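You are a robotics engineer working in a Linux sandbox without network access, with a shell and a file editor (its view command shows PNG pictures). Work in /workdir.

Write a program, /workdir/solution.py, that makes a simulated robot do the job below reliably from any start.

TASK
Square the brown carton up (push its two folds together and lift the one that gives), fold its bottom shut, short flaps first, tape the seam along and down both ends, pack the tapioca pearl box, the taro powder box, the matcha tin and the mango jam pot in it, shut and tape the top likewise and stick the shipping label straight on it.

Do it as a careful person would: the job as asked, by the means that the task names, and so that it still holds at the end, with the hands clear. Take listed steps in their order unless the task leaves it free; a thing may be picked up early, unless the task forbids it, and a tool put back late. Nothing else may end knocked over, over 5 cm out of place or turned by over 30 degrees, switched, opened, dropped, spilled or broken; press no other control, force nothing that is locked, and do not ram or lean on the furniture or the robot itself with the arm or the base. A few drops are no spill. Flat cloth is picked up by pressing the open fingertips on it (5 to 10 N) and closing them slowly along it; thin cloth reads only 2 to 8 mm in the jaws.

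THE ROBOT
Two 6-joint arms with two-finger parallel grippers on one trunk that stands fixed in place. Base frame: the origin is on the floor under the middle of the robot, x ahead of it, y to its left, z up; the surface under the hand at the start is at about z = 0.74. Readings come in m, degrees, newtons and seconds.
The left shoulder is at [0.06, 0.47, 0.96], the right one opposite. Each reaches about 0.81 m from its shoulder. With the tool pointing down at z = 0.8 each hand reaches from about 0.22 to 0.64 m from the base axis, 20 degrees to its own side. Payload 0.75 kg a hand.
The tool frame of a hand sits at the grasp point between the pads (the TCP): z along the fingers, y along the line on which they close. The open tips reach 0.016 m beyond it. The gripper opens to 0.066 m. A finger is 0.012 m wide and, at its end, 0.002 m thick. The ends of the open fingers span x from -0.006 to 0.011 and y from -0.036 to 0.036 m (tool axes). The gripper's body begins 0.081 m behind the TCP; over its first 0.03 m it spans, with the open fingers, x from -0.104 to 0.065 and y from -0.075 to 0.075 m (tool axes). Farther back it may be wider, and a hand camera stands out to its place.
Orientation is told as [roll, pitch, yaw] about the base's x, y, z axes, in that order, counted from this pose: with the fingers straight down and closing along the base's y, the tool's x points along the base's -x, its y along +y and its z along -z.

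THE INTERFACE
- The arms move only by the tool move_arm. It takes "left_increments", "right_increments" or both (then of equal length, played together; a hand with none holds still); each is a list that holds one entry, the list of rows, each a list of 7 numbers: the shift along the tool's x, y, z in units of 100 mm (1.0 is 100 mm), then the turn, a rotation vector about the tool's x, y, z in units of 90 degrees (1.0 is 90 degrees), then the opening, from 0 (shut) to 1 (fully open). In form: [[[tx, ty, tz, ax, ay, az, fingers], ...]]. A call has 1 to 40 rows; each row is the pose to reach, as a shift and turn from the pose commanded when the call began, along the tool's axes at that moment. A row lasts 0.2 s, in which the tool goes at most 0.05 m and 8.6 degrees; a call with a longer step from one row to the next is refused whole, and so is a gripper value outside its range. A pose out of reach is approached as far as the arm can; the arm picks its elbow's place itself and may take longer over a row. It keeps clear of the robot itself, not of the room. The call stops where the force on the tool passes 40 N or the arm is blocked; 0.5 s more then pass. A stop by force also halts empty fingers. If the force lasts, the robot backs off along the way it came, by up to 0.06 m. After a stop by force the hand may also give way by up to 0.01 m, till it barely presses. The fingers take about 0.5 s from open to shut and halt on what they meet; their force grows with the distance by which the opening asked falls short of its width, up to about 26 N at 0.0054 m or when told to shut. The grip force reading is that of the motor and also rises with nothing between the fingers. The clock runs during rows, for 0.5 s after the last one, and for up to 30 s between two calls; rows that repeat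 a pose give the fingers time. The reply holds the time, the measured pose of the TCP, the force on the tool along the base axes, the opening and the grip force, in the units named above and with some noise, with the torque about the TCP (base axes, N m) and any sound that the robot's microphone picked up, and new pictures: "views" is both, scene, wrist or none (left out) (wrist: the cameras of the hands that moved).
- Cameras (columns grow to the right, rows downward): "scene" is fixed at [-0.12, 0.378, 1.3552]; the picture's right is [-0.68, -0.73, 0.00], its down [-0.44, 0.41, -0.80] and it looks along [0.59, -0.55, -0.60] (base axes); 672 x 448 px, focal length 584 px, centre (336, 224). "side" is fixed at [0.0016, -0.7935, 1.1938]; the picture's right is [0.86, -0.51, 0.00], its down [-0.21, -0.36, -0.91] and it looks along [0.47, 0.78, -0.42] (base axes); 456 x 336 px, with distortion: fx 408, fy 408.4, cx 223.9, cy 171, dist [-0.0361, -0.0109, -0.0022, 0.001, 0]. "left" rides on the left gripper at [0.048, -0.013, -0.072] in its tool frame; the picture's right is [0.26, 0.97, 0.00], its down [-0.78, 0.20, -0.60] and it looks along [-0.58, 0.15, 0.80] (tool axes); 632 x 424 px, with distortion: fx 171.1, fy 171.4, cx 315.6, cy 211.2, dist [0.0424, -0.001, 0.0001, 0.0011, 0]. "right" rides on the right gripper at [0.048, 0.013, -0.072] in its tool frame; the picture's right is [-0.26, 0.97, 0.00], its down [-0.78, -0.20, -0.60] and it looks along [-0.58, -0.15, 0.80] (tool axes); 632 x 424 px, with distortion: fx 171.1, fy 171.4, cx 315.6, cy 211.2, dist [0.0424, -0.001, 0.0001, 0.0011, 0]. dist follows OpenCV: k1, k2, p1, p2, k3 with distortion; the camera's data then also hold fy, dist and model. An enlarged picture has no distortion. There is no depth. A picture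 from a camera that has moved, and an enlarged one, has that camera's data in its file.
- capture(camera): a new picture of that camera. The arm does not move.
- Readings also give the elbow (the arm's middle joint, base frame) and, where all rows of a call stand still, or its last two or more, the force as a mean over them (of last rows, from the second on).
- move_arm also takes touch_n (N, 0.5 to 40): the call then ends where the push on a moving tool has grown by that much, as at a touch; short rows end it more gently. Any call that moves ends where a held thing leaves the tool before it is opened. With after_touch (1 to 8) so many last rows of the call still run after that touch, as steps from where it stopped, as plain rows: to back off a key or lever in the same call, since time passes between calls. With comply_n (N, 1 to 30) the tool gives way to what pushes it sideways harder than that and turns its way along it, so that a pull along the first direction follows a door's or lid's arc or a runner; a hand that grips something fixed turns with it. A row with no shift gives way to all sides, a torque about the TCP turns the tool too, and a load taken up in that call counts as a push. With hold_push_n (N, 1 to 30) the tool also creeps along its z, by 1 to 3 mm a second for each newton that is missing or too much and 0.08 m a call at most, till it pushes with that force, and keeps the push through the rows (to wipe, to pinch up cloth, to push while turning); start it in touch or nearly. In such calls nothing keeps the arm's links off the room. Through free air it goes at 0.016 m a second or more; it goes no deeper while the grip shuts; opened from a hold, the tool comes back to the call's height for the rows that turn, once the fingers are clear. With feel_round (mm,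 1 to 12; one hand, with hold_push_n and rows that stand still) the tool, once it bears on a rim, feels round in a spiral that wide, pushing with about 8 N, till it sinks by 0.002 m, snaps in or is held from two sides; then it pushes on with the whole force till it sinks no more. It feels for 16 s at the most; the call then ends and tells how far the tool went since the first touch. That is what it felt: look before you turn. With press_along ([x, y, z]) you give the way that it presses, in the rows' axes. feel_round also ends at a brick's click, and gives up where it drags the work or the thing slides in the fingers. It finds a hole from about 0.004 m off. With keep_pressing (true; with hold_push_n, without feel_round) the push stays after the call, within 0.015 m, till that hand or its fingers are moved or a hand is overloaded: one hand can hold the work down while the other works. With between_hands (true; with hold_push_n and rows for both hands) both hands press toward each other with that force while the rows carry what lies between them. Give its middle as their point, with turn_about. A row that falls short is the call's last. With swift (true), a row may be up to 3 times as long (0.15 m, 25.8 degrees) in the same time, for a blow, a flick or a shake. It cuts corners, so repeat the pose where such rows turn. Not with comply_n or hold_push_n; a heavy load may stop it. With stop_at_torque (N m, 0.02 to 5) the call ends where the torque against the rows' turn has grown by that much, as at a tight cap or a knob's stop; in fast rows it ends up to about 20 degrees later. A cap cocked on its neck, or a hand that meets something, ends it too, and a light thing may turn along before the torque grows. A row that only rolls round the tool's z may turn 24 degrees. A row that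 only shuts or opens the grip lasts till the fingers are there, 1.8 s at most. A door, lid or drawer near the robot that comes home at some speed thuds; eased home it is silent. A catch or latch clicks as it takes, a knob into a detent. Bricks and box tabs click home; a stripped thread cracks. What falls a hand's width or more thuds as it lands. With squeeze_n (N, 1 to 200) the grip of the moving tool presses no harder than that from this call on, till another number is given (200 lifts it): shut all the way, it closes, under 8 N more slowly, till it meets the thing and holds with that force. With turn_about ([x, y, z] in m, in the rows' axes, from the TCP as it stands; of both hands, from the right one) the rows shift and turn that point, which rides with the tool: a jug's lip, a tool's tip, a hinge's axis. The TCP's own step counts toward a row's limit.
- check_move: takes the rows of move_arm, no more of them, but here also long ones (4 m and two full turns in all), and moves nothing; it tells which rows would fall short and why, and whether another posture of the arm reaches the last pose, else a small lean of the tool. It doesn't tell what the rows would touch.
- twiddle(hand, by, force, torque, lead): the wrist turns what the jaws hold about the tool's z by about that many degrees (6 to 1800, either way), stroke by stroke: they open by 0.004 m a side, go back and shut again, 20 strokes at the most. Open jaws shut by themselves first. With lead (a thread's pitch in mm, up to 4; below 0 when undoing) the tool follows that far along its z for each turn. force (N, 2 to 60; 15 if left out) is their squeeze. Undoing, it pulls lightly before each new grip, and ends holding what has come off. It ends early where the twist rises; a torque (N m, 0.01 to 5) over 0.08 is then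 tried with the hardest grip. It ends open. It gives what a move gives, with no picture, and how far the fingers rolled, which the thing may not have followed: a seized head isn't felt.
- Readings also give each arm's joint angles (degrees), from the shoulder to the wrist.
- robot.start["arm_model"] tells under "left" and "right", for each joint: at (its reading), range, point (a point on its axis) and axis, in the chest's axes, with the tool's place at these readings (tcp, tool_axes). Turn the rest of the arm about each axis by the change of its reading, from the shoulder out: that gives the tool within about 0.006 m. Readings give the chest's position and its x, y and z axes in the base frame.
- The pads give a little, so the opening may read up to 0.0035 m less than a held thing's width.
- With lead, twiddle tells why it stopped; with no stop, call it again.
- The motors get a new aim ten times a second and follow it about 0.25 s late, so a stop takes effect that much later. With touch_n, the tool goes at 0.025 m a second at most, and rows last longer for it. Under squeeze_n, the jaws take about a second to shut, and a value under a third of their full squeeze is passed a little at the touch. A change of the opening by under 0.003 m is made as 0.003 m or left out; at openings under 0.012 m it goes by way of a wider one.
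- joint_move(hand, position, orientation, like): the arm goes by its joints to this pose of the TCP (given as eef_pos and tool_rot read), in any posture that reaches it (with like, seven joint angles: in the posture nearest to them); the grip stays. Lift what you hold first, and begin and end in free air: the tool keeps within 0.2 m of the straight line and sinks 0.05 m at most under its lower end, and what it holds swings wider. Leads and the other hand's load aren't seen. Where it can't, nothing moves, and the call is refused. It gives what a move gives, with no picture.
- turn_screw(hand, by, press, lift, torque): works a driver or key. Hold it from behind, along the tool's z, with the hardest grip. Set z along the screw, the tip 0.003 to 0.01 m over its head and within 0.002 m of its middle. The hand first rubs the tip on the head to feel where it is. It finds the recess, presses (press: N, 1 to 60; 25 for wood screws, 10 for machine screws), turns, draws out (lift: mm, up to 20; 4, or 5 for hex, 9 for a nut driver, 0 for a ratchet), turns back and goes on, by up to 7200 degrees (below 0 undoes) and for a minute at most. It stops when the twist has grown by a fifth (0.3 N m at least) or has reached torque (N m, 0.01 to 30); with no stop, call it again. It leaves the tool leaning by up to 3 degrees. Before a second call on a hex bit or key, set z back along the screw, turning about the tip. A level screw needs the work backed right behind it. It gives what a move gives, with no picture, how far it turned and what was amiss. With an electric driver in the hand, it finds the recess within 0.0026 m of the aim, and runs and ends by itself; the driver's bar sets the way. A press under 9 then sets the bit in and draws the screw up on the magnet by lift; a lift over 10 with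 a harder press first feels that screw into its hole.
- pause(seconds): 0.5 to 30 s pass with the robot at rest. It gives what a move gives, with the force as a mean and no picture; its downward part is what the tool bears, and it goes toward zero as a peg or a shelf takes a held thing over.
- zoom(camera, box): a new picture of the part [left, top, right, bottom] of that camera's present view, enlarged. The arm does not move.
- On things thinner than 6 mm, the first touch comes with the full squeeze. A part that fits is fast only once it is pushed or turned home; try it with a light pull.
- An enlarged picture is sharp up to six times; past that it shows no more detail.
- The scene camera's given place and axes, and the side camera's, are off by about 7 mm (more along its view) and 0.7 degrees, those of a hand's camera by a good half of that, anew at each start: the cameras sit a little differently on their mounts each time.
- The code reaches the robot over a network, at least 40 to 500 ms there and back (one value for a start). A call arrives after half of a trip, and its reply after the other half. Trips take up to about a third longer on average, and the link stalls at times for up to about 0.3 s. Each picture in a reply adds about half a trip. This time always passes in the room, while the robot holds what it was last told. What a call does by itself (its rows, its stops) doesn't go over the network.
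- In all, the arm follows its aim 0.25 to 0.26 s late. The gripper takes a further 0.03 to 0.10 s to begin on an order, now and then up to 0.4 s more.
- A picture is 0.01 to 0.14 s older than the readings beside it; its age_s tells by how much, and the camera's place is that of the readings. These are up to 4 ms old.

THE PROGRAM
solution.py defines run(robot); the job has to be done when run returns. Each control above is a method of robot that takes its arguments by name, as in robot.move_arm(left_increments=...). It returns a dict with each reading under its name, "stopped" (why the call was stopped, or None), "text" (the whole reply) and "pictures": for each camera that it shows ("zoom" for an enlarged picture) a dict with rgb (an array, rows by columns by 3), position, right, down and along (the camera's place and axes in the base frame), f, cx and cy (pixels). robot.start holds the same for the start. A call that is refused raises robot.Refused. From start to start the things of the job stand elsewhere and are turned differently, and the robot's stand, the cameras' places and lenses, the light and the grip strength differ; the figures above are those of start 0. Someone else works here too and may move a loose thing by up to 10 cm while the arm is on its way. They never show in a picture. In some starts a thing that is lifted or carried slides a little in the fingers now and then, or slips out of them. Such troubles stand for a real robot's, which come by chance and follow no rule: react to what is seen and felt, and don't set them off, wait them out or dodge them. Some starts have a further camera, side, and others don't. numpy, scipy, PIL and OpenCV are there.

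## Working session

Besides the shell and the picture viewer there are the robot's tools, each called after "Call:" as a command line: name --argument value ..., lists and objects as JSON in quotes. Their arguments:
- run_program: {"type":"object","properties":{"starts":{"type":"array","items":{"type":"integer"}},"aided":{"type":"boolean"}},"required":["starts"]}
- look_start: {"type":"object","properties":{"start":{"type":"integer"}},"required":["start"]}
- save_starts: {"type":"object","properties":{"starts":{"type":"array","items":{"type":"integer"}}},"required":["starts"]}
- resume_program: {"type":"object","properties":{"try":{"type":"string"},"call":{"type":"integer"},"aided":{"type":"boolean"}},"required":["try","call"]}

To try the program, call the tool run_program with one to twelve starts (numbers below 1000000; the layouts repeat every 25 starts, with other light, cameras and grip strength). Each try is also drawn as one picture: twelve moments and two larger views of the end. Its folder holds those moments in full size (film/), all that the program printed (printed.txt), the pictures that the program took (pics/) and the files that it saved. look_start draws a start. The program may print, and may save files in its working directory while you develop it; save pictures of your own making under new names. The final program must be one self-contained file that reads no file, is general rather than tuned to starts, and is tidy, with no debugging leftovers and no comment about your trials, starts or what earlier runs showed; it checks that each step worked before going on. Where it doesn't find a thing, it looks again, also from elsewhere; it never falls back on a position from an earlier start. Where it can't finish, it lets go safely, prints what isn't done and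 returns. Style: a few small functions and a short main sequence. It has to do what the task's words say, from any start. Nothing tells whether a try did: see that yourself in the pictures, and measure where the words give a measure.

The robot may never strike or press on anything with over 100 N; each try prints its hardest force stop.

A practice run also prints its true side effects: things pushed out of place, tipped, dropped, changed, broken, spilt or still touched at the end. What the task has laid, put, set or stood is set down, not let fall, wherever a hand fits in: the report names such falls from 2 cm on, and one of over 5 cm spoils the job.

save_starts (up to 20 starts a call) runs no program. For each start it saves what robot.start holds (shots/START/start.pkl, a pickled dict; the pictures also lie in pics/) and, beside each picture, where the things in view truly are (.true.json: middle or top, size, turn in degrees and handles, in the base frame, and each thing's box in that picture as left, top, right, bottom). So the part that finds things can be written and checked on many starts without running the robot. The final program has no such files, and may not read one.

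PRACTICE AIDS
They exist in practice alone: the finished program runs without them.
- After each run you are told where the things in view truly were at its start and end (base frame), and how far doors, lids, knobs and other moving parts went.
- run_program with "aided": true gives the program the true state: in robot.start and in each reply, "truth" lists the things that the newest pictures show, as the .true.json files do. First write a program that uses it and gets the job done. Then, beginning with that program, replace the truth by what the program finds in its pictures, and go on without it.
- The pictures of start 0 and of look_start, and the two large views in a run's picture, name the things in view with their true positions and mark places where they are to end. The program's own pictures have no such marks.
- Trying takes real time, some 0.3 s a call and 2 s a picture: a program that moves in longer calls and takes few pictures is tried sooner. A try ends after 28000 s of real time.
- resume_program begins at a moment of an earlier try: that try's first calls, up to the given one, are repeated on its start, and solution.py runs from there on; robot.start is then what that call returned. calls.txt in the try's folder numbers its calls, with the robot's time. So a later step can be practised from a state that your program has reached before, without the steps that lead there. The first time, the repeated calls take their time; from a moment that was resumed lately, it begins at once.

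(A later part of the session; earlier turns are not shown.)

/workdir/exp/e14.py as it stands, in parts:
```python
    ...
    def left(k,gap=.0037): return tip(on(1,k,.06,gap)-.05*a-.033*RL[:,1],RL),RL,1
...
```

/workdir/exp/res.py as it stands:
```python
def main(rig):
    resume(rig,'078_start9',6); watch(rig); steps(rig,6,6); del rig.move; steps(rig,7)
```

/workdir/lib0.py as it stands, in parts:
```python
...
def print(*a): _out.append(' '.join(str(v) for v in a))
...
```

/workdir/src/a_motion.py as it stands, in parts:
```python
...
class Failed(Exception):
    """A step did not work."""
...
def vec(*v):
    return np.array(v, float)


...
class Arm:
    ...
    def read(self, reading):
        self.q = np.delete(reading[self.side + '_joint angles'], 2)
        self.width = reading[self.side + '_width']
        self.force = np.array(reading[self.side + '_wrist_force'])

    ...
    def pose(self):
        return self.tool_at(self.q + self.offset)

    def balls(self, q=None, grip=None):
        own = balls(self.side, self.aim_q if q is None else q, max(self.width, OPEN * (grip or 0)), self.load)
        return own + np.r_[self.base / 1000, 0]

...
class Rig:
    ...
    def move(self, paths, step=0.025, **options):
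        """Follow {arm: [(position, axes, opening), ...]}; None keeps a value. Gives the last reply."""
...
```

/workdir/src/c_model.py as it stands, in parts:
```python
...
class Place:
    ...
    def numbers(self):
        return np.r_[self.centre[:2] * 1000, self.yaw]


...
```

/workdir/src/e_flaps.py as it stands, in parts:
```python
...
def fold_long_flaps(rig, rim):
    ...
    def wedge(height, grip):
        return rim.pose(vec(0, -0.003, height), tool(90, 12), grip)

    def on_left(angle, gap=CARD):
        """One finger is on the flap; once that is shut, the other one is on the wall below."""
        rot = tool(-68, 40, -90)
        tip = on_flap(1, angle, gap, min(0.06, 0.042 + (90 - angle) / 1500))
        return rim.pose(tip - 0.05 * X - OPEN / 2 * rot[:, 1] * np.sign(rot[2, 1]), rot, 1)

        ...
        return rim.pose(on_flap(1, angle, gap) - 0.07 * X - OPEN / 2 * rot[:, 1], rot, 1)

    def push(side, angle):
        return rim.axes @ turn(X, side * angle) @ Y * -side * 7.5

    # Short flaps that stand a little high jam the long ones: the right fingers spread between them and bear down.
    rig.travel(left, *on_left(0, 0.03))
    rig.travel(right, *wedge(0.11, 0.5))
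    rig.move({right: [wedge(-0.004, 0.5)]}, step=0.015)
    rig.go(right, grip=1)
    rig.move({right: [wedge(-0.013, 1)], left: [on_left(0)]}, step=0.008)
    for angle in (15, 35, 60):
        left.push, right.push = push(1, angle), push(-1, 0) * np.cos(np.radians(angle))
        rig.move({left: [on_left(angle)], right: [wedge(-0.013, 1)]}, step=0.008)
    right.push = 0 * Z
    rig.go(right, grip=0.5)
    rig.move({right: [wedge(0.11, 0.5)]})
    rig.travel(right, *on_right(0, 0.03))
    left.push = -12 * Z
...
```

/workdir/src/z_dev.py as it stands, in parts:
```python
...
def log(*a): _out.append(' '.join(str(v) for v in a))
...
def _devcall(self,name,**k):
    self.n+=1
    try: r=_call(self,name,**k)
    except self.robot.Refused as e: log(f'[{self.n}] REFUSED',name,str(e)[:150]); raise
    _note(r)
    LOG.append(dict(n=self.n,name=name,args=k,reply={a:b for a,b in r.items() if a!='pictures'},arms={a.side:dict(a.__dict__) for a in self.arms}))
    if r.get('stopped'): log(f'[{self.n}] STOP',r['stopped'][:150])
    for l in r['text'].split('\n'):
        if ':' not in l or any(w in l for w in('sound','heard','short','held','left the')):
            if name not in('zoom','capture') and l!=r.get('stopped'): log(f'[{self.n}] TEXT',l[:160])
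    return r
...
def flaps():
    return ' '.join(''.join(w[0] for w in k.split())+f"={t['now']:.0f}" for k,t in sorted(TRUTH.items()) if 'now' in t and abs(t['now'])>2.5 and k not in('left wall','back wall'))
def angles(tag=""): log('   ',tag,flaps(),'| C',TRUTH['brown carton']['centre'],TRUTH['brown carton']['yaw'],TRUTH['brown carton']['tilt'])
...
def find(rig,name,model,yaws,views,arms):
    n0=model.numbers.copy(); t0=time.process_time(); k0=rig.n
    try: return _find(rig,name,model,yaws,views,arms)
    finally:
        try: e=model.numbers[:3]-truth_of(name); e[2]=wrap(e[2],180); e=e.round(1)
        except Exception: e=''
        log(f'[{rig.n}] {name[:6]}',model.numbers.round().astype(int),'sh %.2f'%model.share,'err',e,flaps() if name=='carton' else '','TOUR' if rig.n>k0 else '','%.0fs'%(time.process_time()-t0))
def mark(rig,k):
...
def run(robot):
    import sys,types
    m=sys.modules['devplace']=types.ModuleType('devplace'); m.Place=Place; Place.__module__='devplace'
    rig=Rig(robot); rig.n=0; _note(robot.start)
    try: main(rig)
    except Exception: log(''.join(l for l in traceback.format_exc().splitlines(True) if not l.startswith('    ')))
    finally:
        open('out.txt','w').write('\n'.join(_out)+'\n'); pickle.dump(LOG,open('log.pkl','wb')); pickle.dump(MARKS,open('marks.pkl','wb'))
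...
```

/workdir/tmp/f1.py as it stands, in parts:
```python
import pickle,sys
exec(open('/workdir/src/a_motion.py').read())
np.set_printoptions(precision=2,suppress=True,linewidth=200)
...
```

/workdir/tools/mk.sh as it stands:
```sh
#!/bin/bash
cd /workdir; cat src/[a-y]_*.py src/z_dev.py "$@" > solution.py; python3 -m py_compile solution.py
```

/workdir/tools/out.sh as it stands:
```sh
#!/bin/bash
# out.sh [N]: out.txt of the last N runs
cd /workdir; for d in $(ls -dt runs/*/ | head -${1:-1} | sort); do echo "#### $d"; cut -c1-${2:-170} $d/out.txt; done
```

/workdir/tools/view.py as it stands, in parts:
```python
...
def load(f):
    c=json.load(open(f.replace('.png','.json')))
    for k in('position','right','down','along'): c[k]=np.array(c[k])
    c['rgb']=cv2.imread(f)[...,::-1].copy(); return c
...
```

View /workdir/runs/082_start9/film.png

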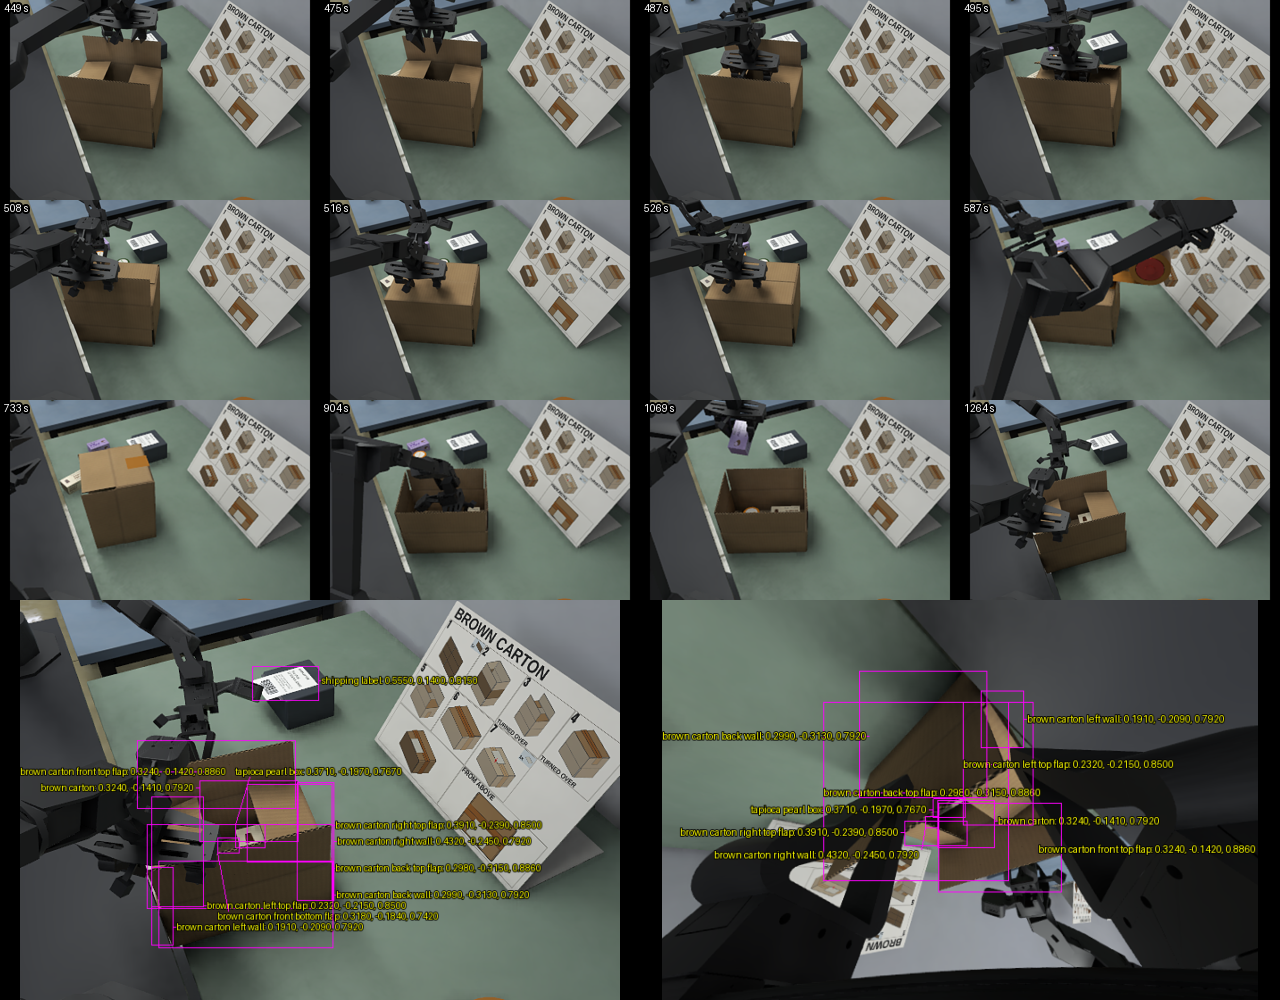

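```bash
cd /workdir && python3 - <<'E'
s=open('src/e_flaps.py').read()
s=s.replace("vec(0, -0.003, height)","vec(0, -0.001, height)")
s=s.replace("wedge(-0.004, 0.5)","wedge(0.012, 0.5)").replace("wedge(-0.013, 1)","wedge(-0.017, 1)")
s=s.replace("""        rig.move({left: [on_left(angle)], right: [wedge(-0.017, 1)]}, step=0.008)
""","""        rig.move({left: [on_left(angle)], right: [wedge(-0.017, 1)]}, step=0.008)
        if left.trail() > 0.022:
            raise Failed('a long flap is jammed')
""")
open('src/e_flaps.py','w').write(s)
s=open('src/a_motion.py').read()
s=s.replace("""    def balls(self, q=None, grip=None):""","""    def trail(self):
        \"\"\"How far the tool is from its aim.\"\"\"
        return np.linalg.norm(self.pose()[0] - self.aim[0])

    def balls(self, q=None, grip=None):""")
open('src/a_motion.py','w').write(s)
E
python3 - <<'E'
import pickle,sys,types
m=sys.modules['devplace']=types.ModuleType('devplace'); m.Place=type('Place',(),{})
print([(k,n) for k,n,_ in pickle.load(open('/workdir/runs/082_start9/marks.pkl','rb'))])
E
tail -3 runs/082_start9/calls.txt | cut -c1-150; sed -n '495,496p' runs/082_start9/calls.txt | cut -c1-150
echo "def main(rig):
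    resume(rig,'082_start9',12); watch(rig); steps(rig,12,12); del rig.move; steps(rig,13)" > exp/res.py; tools/mk.sh exp/res.py; grep -n "rig.n=" src/z_dev.py
```

```text
[(0, 0), (1, 41), (2, 51), (3, 88), (4, 102), (5, 135), (6, 163), (7, 215), (7, 215), (8, 258), (9, 284), (10, 298), (11, 450), (12, 495)]
510 1256.7 s move_arm
511 1258.8 s move_arm
512 1264.0 s move_arm
495 1217.9 s move_arm
496 1225.0 s move_arm
64:    rig=Rig(robot); rig.n=0; _note(robot.start)
```

Call:
resume_program --try "082_start9" --call 495 --aided true

```text
start 9: the program ran to its end; ended at 1485 s after 115 calls; force stops 0; side effects: none; picture: runs/083_start9/film.png
truly, at the start (base frame, m): brown carton middle [0.39, -0.105, 0.742], turned -90.0 degrees; tapioca pearl box middle [0.25, 0.088, 0.76], turned -162.0 degrees; brown carton inside top [0.345, -0.105, 0.828], turned -90.0 degrees; taro powder box middle [0.399, 0.269, 0.758], turned 6.0 degrees; matcha tin middle [0.445, 0.09, 0.76], turned -90.0 degrees; mango jam pot middle [0.379, 0.181, 0.76], turned -120.0 degrees; shipping label middle [0.555, 0.14, 0.815], turned -90.0 degrees; brown carton left bottom flap middle [0.3, -0.07, 0.749], turned to 0.0 degrees (shut 90.0, open 0.0); brown carton front bottom flap middle [0.296, -0.105, 0.742], turned to 0.0 degrees (shut 90.0, open 0.0); brown carton left wall middle [0.39, -0.07, 0.749], turned to 2.0 degrees (shut 90.0, open 0.0); label feeder middle [0.581, 0.14, 0.777], turned -90.0 degrees; brown carton back bottom flap middle [0.296, -0.275, 0.752], turned to 0.0 degrees (shut 90.0, open 0.0); brown carton left top flap middle [0.48, -0.07, 0.749], turned to 0.0 degrees (shut 90.0, open 0.0); brown carton back wall middle [0.39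, -0.275, 0.752], turned to 178.0 degrees (shut 90.0, open 0.0); brown carton front top flap middle [0.484, -0.105, 0.742], turned to 0.0 degrees (shut 90.0, open 0.0); brown carton right bottom flap middle [0.3, -0.31, 0.745], turned to -0.0 degrees (shut 90.0, open 0.0)
truly, at the end (base frame, m): brown carton middle [0.393, -0.078, 0.792], turned -34.0 degrees; tapioca pearl box middle [0.412, -0.151, 0.767], turned 146.0 degrees; taro powder box middle [0.277, -0.15, 0.765], turned 145.0 degrees; matcha tin middle [0.369, -0.214, 0.768], turned -150.0 degrees; mango jam pot middle [0.329, -0.078, 0.768], turned -19.0 degrees; shipping label middle [0.351, -0.103, 0.845], turned -125.0 degrees; red tape gun middle [0.416, -0.516, 0.769], turned 10.0 degrees; brown carton right top flap middle [0.41, -0.195, 0.839], turned to 90.0 degrees (shut 90.0, open 0.0); brown carton back top flap middle [0.321, -0.187, 0.843], turned to 89.4 degrees (shut 90.0, open 0.0); brown carton back wall middle [0.296, -0.223, 0.792], turned to 90.4 degrees (shut 90.0, open 0.0); brown carton right wall middle [0.446, -0.219, 0.792], turned to 89.6 degrees (shut 90.0, open 0.0); label feeder middle [0.58, 0.14, 0.777], turned -90.0 degrees; brown carton front top flap middle [0.369, -0.114, 0.843], turned to 90.3 degrees (shut 90.0, open 0.0); brown carton right bottom flap middle [0.41, -0.195, 0.745], turned to 89.7 degrees (shut 90.0, open 0.0); brown carton left top flap middle [0.279, -0.107, 0.839], turned to 90.0 degrees (shut 90.0, open 0.0); brown carton back bottom flap middle [0.321, -0.187, 0.742], turned to 90.0 degrees (shut 90.0, open 0.0)
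truly, parts that move: brown carton left bottom flap turns from 90 (shut) to 0 (open) degrees: 0 at the start, 0 to 93.7 on the way, 89.7 at the end; brown carton front bottom flap turns from 90 (shut) to 0 (open) degrees: 0 at the start, -1.1 to 90.5 on the way, 90 at the end; brown carton left wall turns from 90 (shut) to 0 (open) degrees: 2 at the start, 2 to 89.9 on the way, 89.6 at the end; brown carton back bottom flap turns from 90 (shut) to 0 (open) degrees: 0 at the start, -0.4 to 90.5 on the way, 90 at the end; brown carton left top flap turns from 90 (shut) to 0 (open) degrees: 0 at the start, -0.8 to 125.5 on the way, 90 at the end; brown carton back wall turns from 90 (shut) to 0 (open) degrees: 178 at the start, 90.1 to 178 on the way, 90.4 at the end; brown carton front top flap turns from 90 (shut) to 0 (open) degrees: 0 at the start, -1.8 to 90.3 on the way, 90.3 at the end; brown carton right bottom flap turns from 90 (shut) to 0 (open) degrees: -0 at the start, -0 to 93.9 on the way, 89.7 at the end
```

```bash
cd /workdir && tools/out.sh | sed 's/bbf=90 //; s/fbf=90 //; s/lbf=90 //; s/rbf=90 //'
```

```text
#### runs/083_start9/
== 12 fold_long at call 495
[497] travel [ 340. -165.  -35.] ltf=76 rtf=76 rw=90 | l[-1  1 -1]
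[499] travel [ 340. -165.  -35.] ltf=76 rtf=76 rw=90 | r[-1  0 -1]
[503] carton [ 343 -162  -36   92   82    2   82   -2   90   90   90   90] sh 0.93 err [ 2.9  4.  -0.7] ltf=76 rtf=76 rw=90  0s
[505] travel [ 340. -165.  -35.] ltf=76 rtf=76 rw=90 | l[ 0  0 -1]
[507] travel [ 340. -165.  -35.] ltf=76 rtf=76 rw=90 | r[ 0  2 -3]
[509] fold_long_fl [ 340. -165.  -35.] ltf=76 rtf=76 rw=90 | r[-2  0 -4]
[511] go [ 340. -164.  -35.] ltf=76 rtf=76 rw=90 | r[-2  0 -4]
[513] fold_long_fl [ 340. -164.  -35.] ltf=95 rtf=95 rw=90 | r[-3  0 -4] l[ 3  1 -1]
[515] fold_long_fl [ 340. -163.  -34.] ftf=16 ltf=96 rtf=96 rw=90 | l[ 0  3 -3] r[-2  1 -5]
[517] fold_long_fl [ 339. -163.  -34.] ftf=32 ltf=96 rtf=96 rw=90 | l[ 6  5 -4] r[-3  2 -5]
[519] fold_long_fl [ 339. -163.  -34.] ftf=58 ltf=97 rtf=96 rw=90 | l[ 7  5 -4] r[-3  1 -6]
[521] go [ 338. -165.  -33.] ftf=58 ltf=88 rtf=88 rw=90 | r[-4  1 -6]
[523] fold_long_fl [ 334. -168.  -31.] ftf=57 ltf=88 rtf=88 rw=90 | r[ 0 -1 -1]
[525] travel [ 334. -168.  -31.] ftf=58 ltf=88 rtf=88 rw=90 | r[ 0  0 -2]
[527] fold_long_fl [ 334. -168.  -31.] ftf=90 ltf=90 rtf=90 rw=90 | l[-9 -5 -3] r[ 1  1 -3]
[529] fold_long_fl [ 334. -168.  -31.] btf=10 ftf=90 ltf=90 rtf=90 rw=90 | r[-1 -3 -6]
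[531] fold_long_fl [ 334. -168.  -31.] btf=32 ftf=90 ltf=90 rtf=90 rw=90 | l[-8 -4 -4] r[ 0 -1 -5]
[533] fold_long_fl [ 334. -168.  -31.] btf=49 ftf=90 ltf=90 rtf=90 rw=90 | l[-8 -4 -4] r[-1 -1 -5]
[535] fold_long_fl [ 334. -168.  -31.] btf=66 ftf=90 ltf=90 rtf=90 rw=90 | l[-9 -4 -4] r[-3 -2 -6]
[537] fold_long_fl [ 334. -168.  -31.] btf=86 ftf=90 ltf=90 rtf=90 rw=90 | l[-8 -4 -4] r[-4 -3 -6]
[539] fold_long_fl [ 334. -168.  -31.] btf=90 ftf=90 ltf=90 rtf=90 rw=90 | l[-8 -3 -4] r[-2 -1 -3]
[541] fold_long_fl [ 335. -167.  -31.] btf=90 ftf=53 ltf=90 rtf=90 rw=90 | l[ 0  0 -3] r[-2 -1 -1]
[543] fold_long_fl [ 335. -167.  -31.] btf=90 ftf=90 ltf=90 rtf=90 rw=90 | l[8 4 3]
[545] go [ 335. -167.  -31.] btf=90 ftf=90 ltf=90 rtf=90 rw=90 | l[8 4 2]
[547] fold_long_fl [ 335. -167.  -31.] btf=89 ftf=90 ltf=90 rtf=90 rw=90 | r[-1 -2 -2]
== end at call 547
== 13 tape at call 547
[550] carton [ 338 -166  -30   90   90   90   90   90   90   90   90   90] sh 0.96 err [2.6 1.5 0.8] btf=89 ftf=90 ltf=90 rtf=90 rw=90  0s
[553] tape g [ 369 -646    0] sh 0.64 err [5.9 2.9 0.1]   0s
[561] TEXT heard: rip
[562] TEXT heard: rip
[563] TEXT heard: rip
[565] TEXT heard: rip, rip, rip, rip, rip
[569] TEXT heard: rip, rip, rip, rip
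[572] TEXT heard: rip
[573] TEXT heard: rip
[574] TEXT heard: snap, rip
[575] TEXT heard: snap
[575] rips [1, 5, 4, 2]
[584] tape g [ 338 -545   11] sh 0.71 err [5.6 2.7 0.8]   0s
== 14 stick_label at call 584
[590] carton [ 337 -164  -32   92   90   91   90   90   90   90   90   90] sh 0.97 err [ 1.9  4.2 -0.5] btf=90 ftf=90 ltf=90 rtf=90 rw=90  0s
[592] label [555 145   0] sh 0.83 err [0.5 5.3 0.3]   0s
== end at call 610
```

View /workdir/runs/083_start9/film.png

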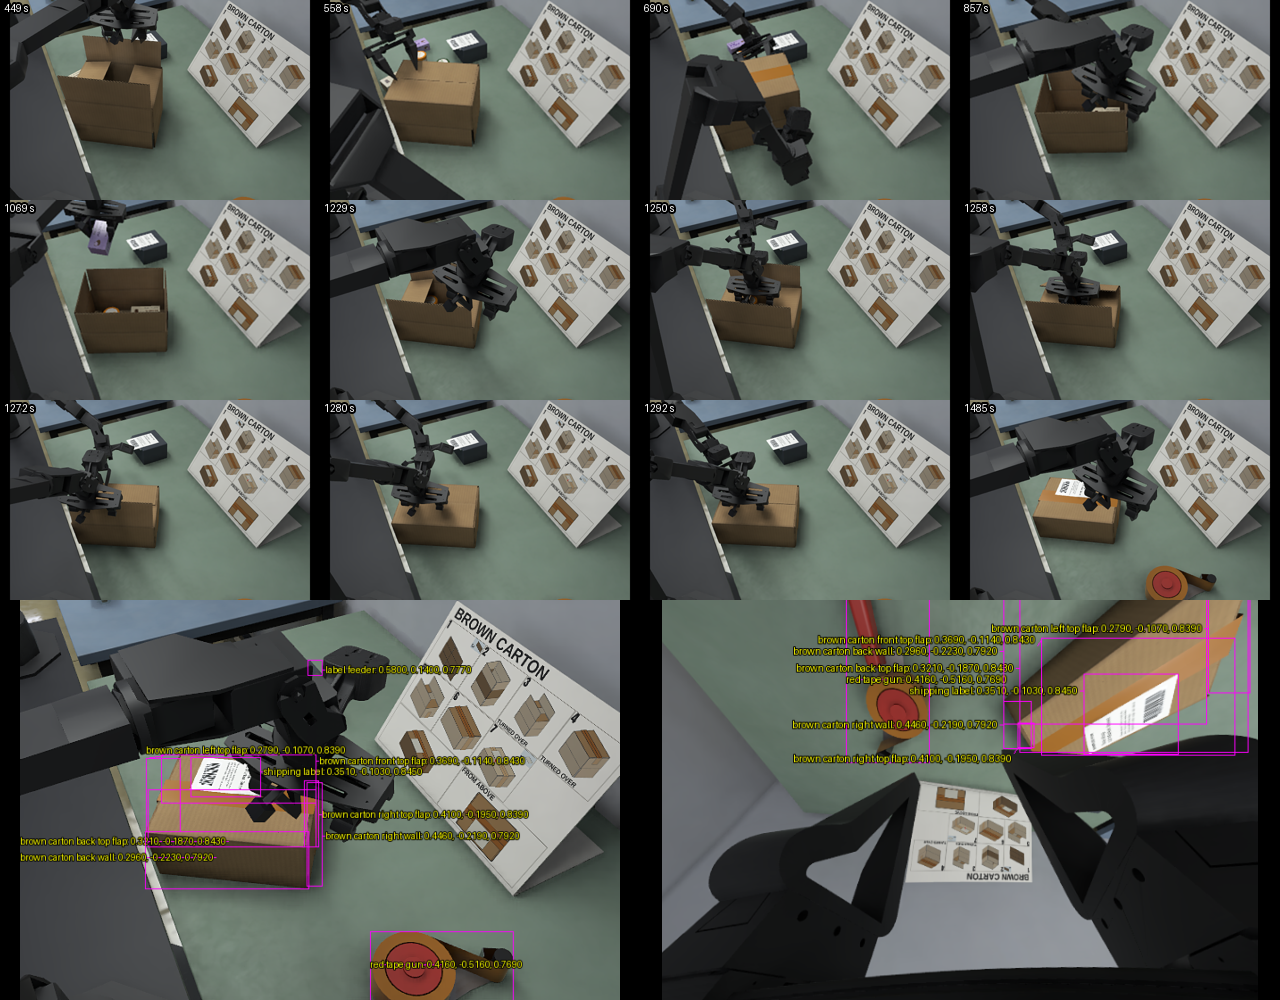

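```bash
cd /workdir; ls runs/083_start9 runs/083_start9/film; ls runs/083_start9/pics | tail -12
```

```text
runs/083_start9:
calls.txt
film
film.png
log.pkl
marks.pkl
out.txt
pics
printed.txt
solution.py

runs/083_start9/film:
00_449s.png
01_558s.png
02_690s.png
03_857s.png
04_1069s.png
05_1229s.png
06_1250s.png
07_1258s.png
08_1272s.png
09_1280s.png
10_1292s.png
11_1485s.png
612_right.json
612_right.png
617_right.json
617_right.png
644_right.json
644_right.png
648_left.json
648_left.png
650_right.json
650_right.png
652_left.json
652_left.png
```

```bash
cd /workdir && cat exp/all.py && python3 - <<'E'
s=open('src/z_dev.py').read()
s=s.replace("""if 'now' in t and abs(t['now'])>2.5 and k not in('left wall','back wall'))""","""if 'now' in t and min(abs(t['now']),abs(t['now']-90))>2.5 and k not in('left wall','back wall'))""")
s=s.replace("""            if name not in('zoom','capture') and l!=r.get('stopped'): log""","""            if name not in('zoom','capture') and l!=r.get('stopped') and set(l[7:].split(', '))!={'rip'}: log""")
s=s.replace("""        log(f'[{rig.n}] {name[:6]}',model.numbers.round().astype(int),'sh %.2f'%model.share,'err',e,flaps() if name=='carton' else '','TOUR' if rig.n>k0 else '','%.0fs'%(time.process_time()-t0))""",
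"""        log(f'[{rig.n}] {name[:6]}',*model.numbers[:4].round().astype(int),'sh %.2f'%model.share,'e',*(np.round(e).astype(int) if len(e) else ''),flaps() if name=='carton' else '','TOUR' if rig.n>k0 else '')""")
s=s.replace("""    except Exception: log(''.join(l for l in traceback.format_exc().splitlines(True) if not l.startswith('    ')))""",
"""    except Exception as e: log('FAIL',repr(e),' > '.join(f'{f.name}:{f.lineno}' for f in traceback.extract_tb(e.__traceback__)[3:]))""")
open('src/z_dev.py','w').write(s)
E
cat > tools/brief.sh <<'E'
#!/bin/bash
# brief.sh N [TAIL]: the unusual lines and the last lines of the last N runs
cd /workdir; for d in $(ls -dt runs/*/ | head -${1:-1} | sort -t_ -k1,1 -k2.6n); do echo "#### $d $(grep '^==' $d/out.txt | awk '{printf "%s@%s ",$2,$NF}')"; n=$(wc -l < $d/out.txt); awk -v n=$n -v t=${2:-3} '!/^==/ && (NR>n-t || /STOP|TEXT|REFUSED|FAIL|RETRY|rips|NOTE/)' $d/out.txt | cut -c1-200; done
E
chmod +x tools/brief.sh; tools/mk.sh exp/all.py
```

```text
def main(rig): steps(rig)
```

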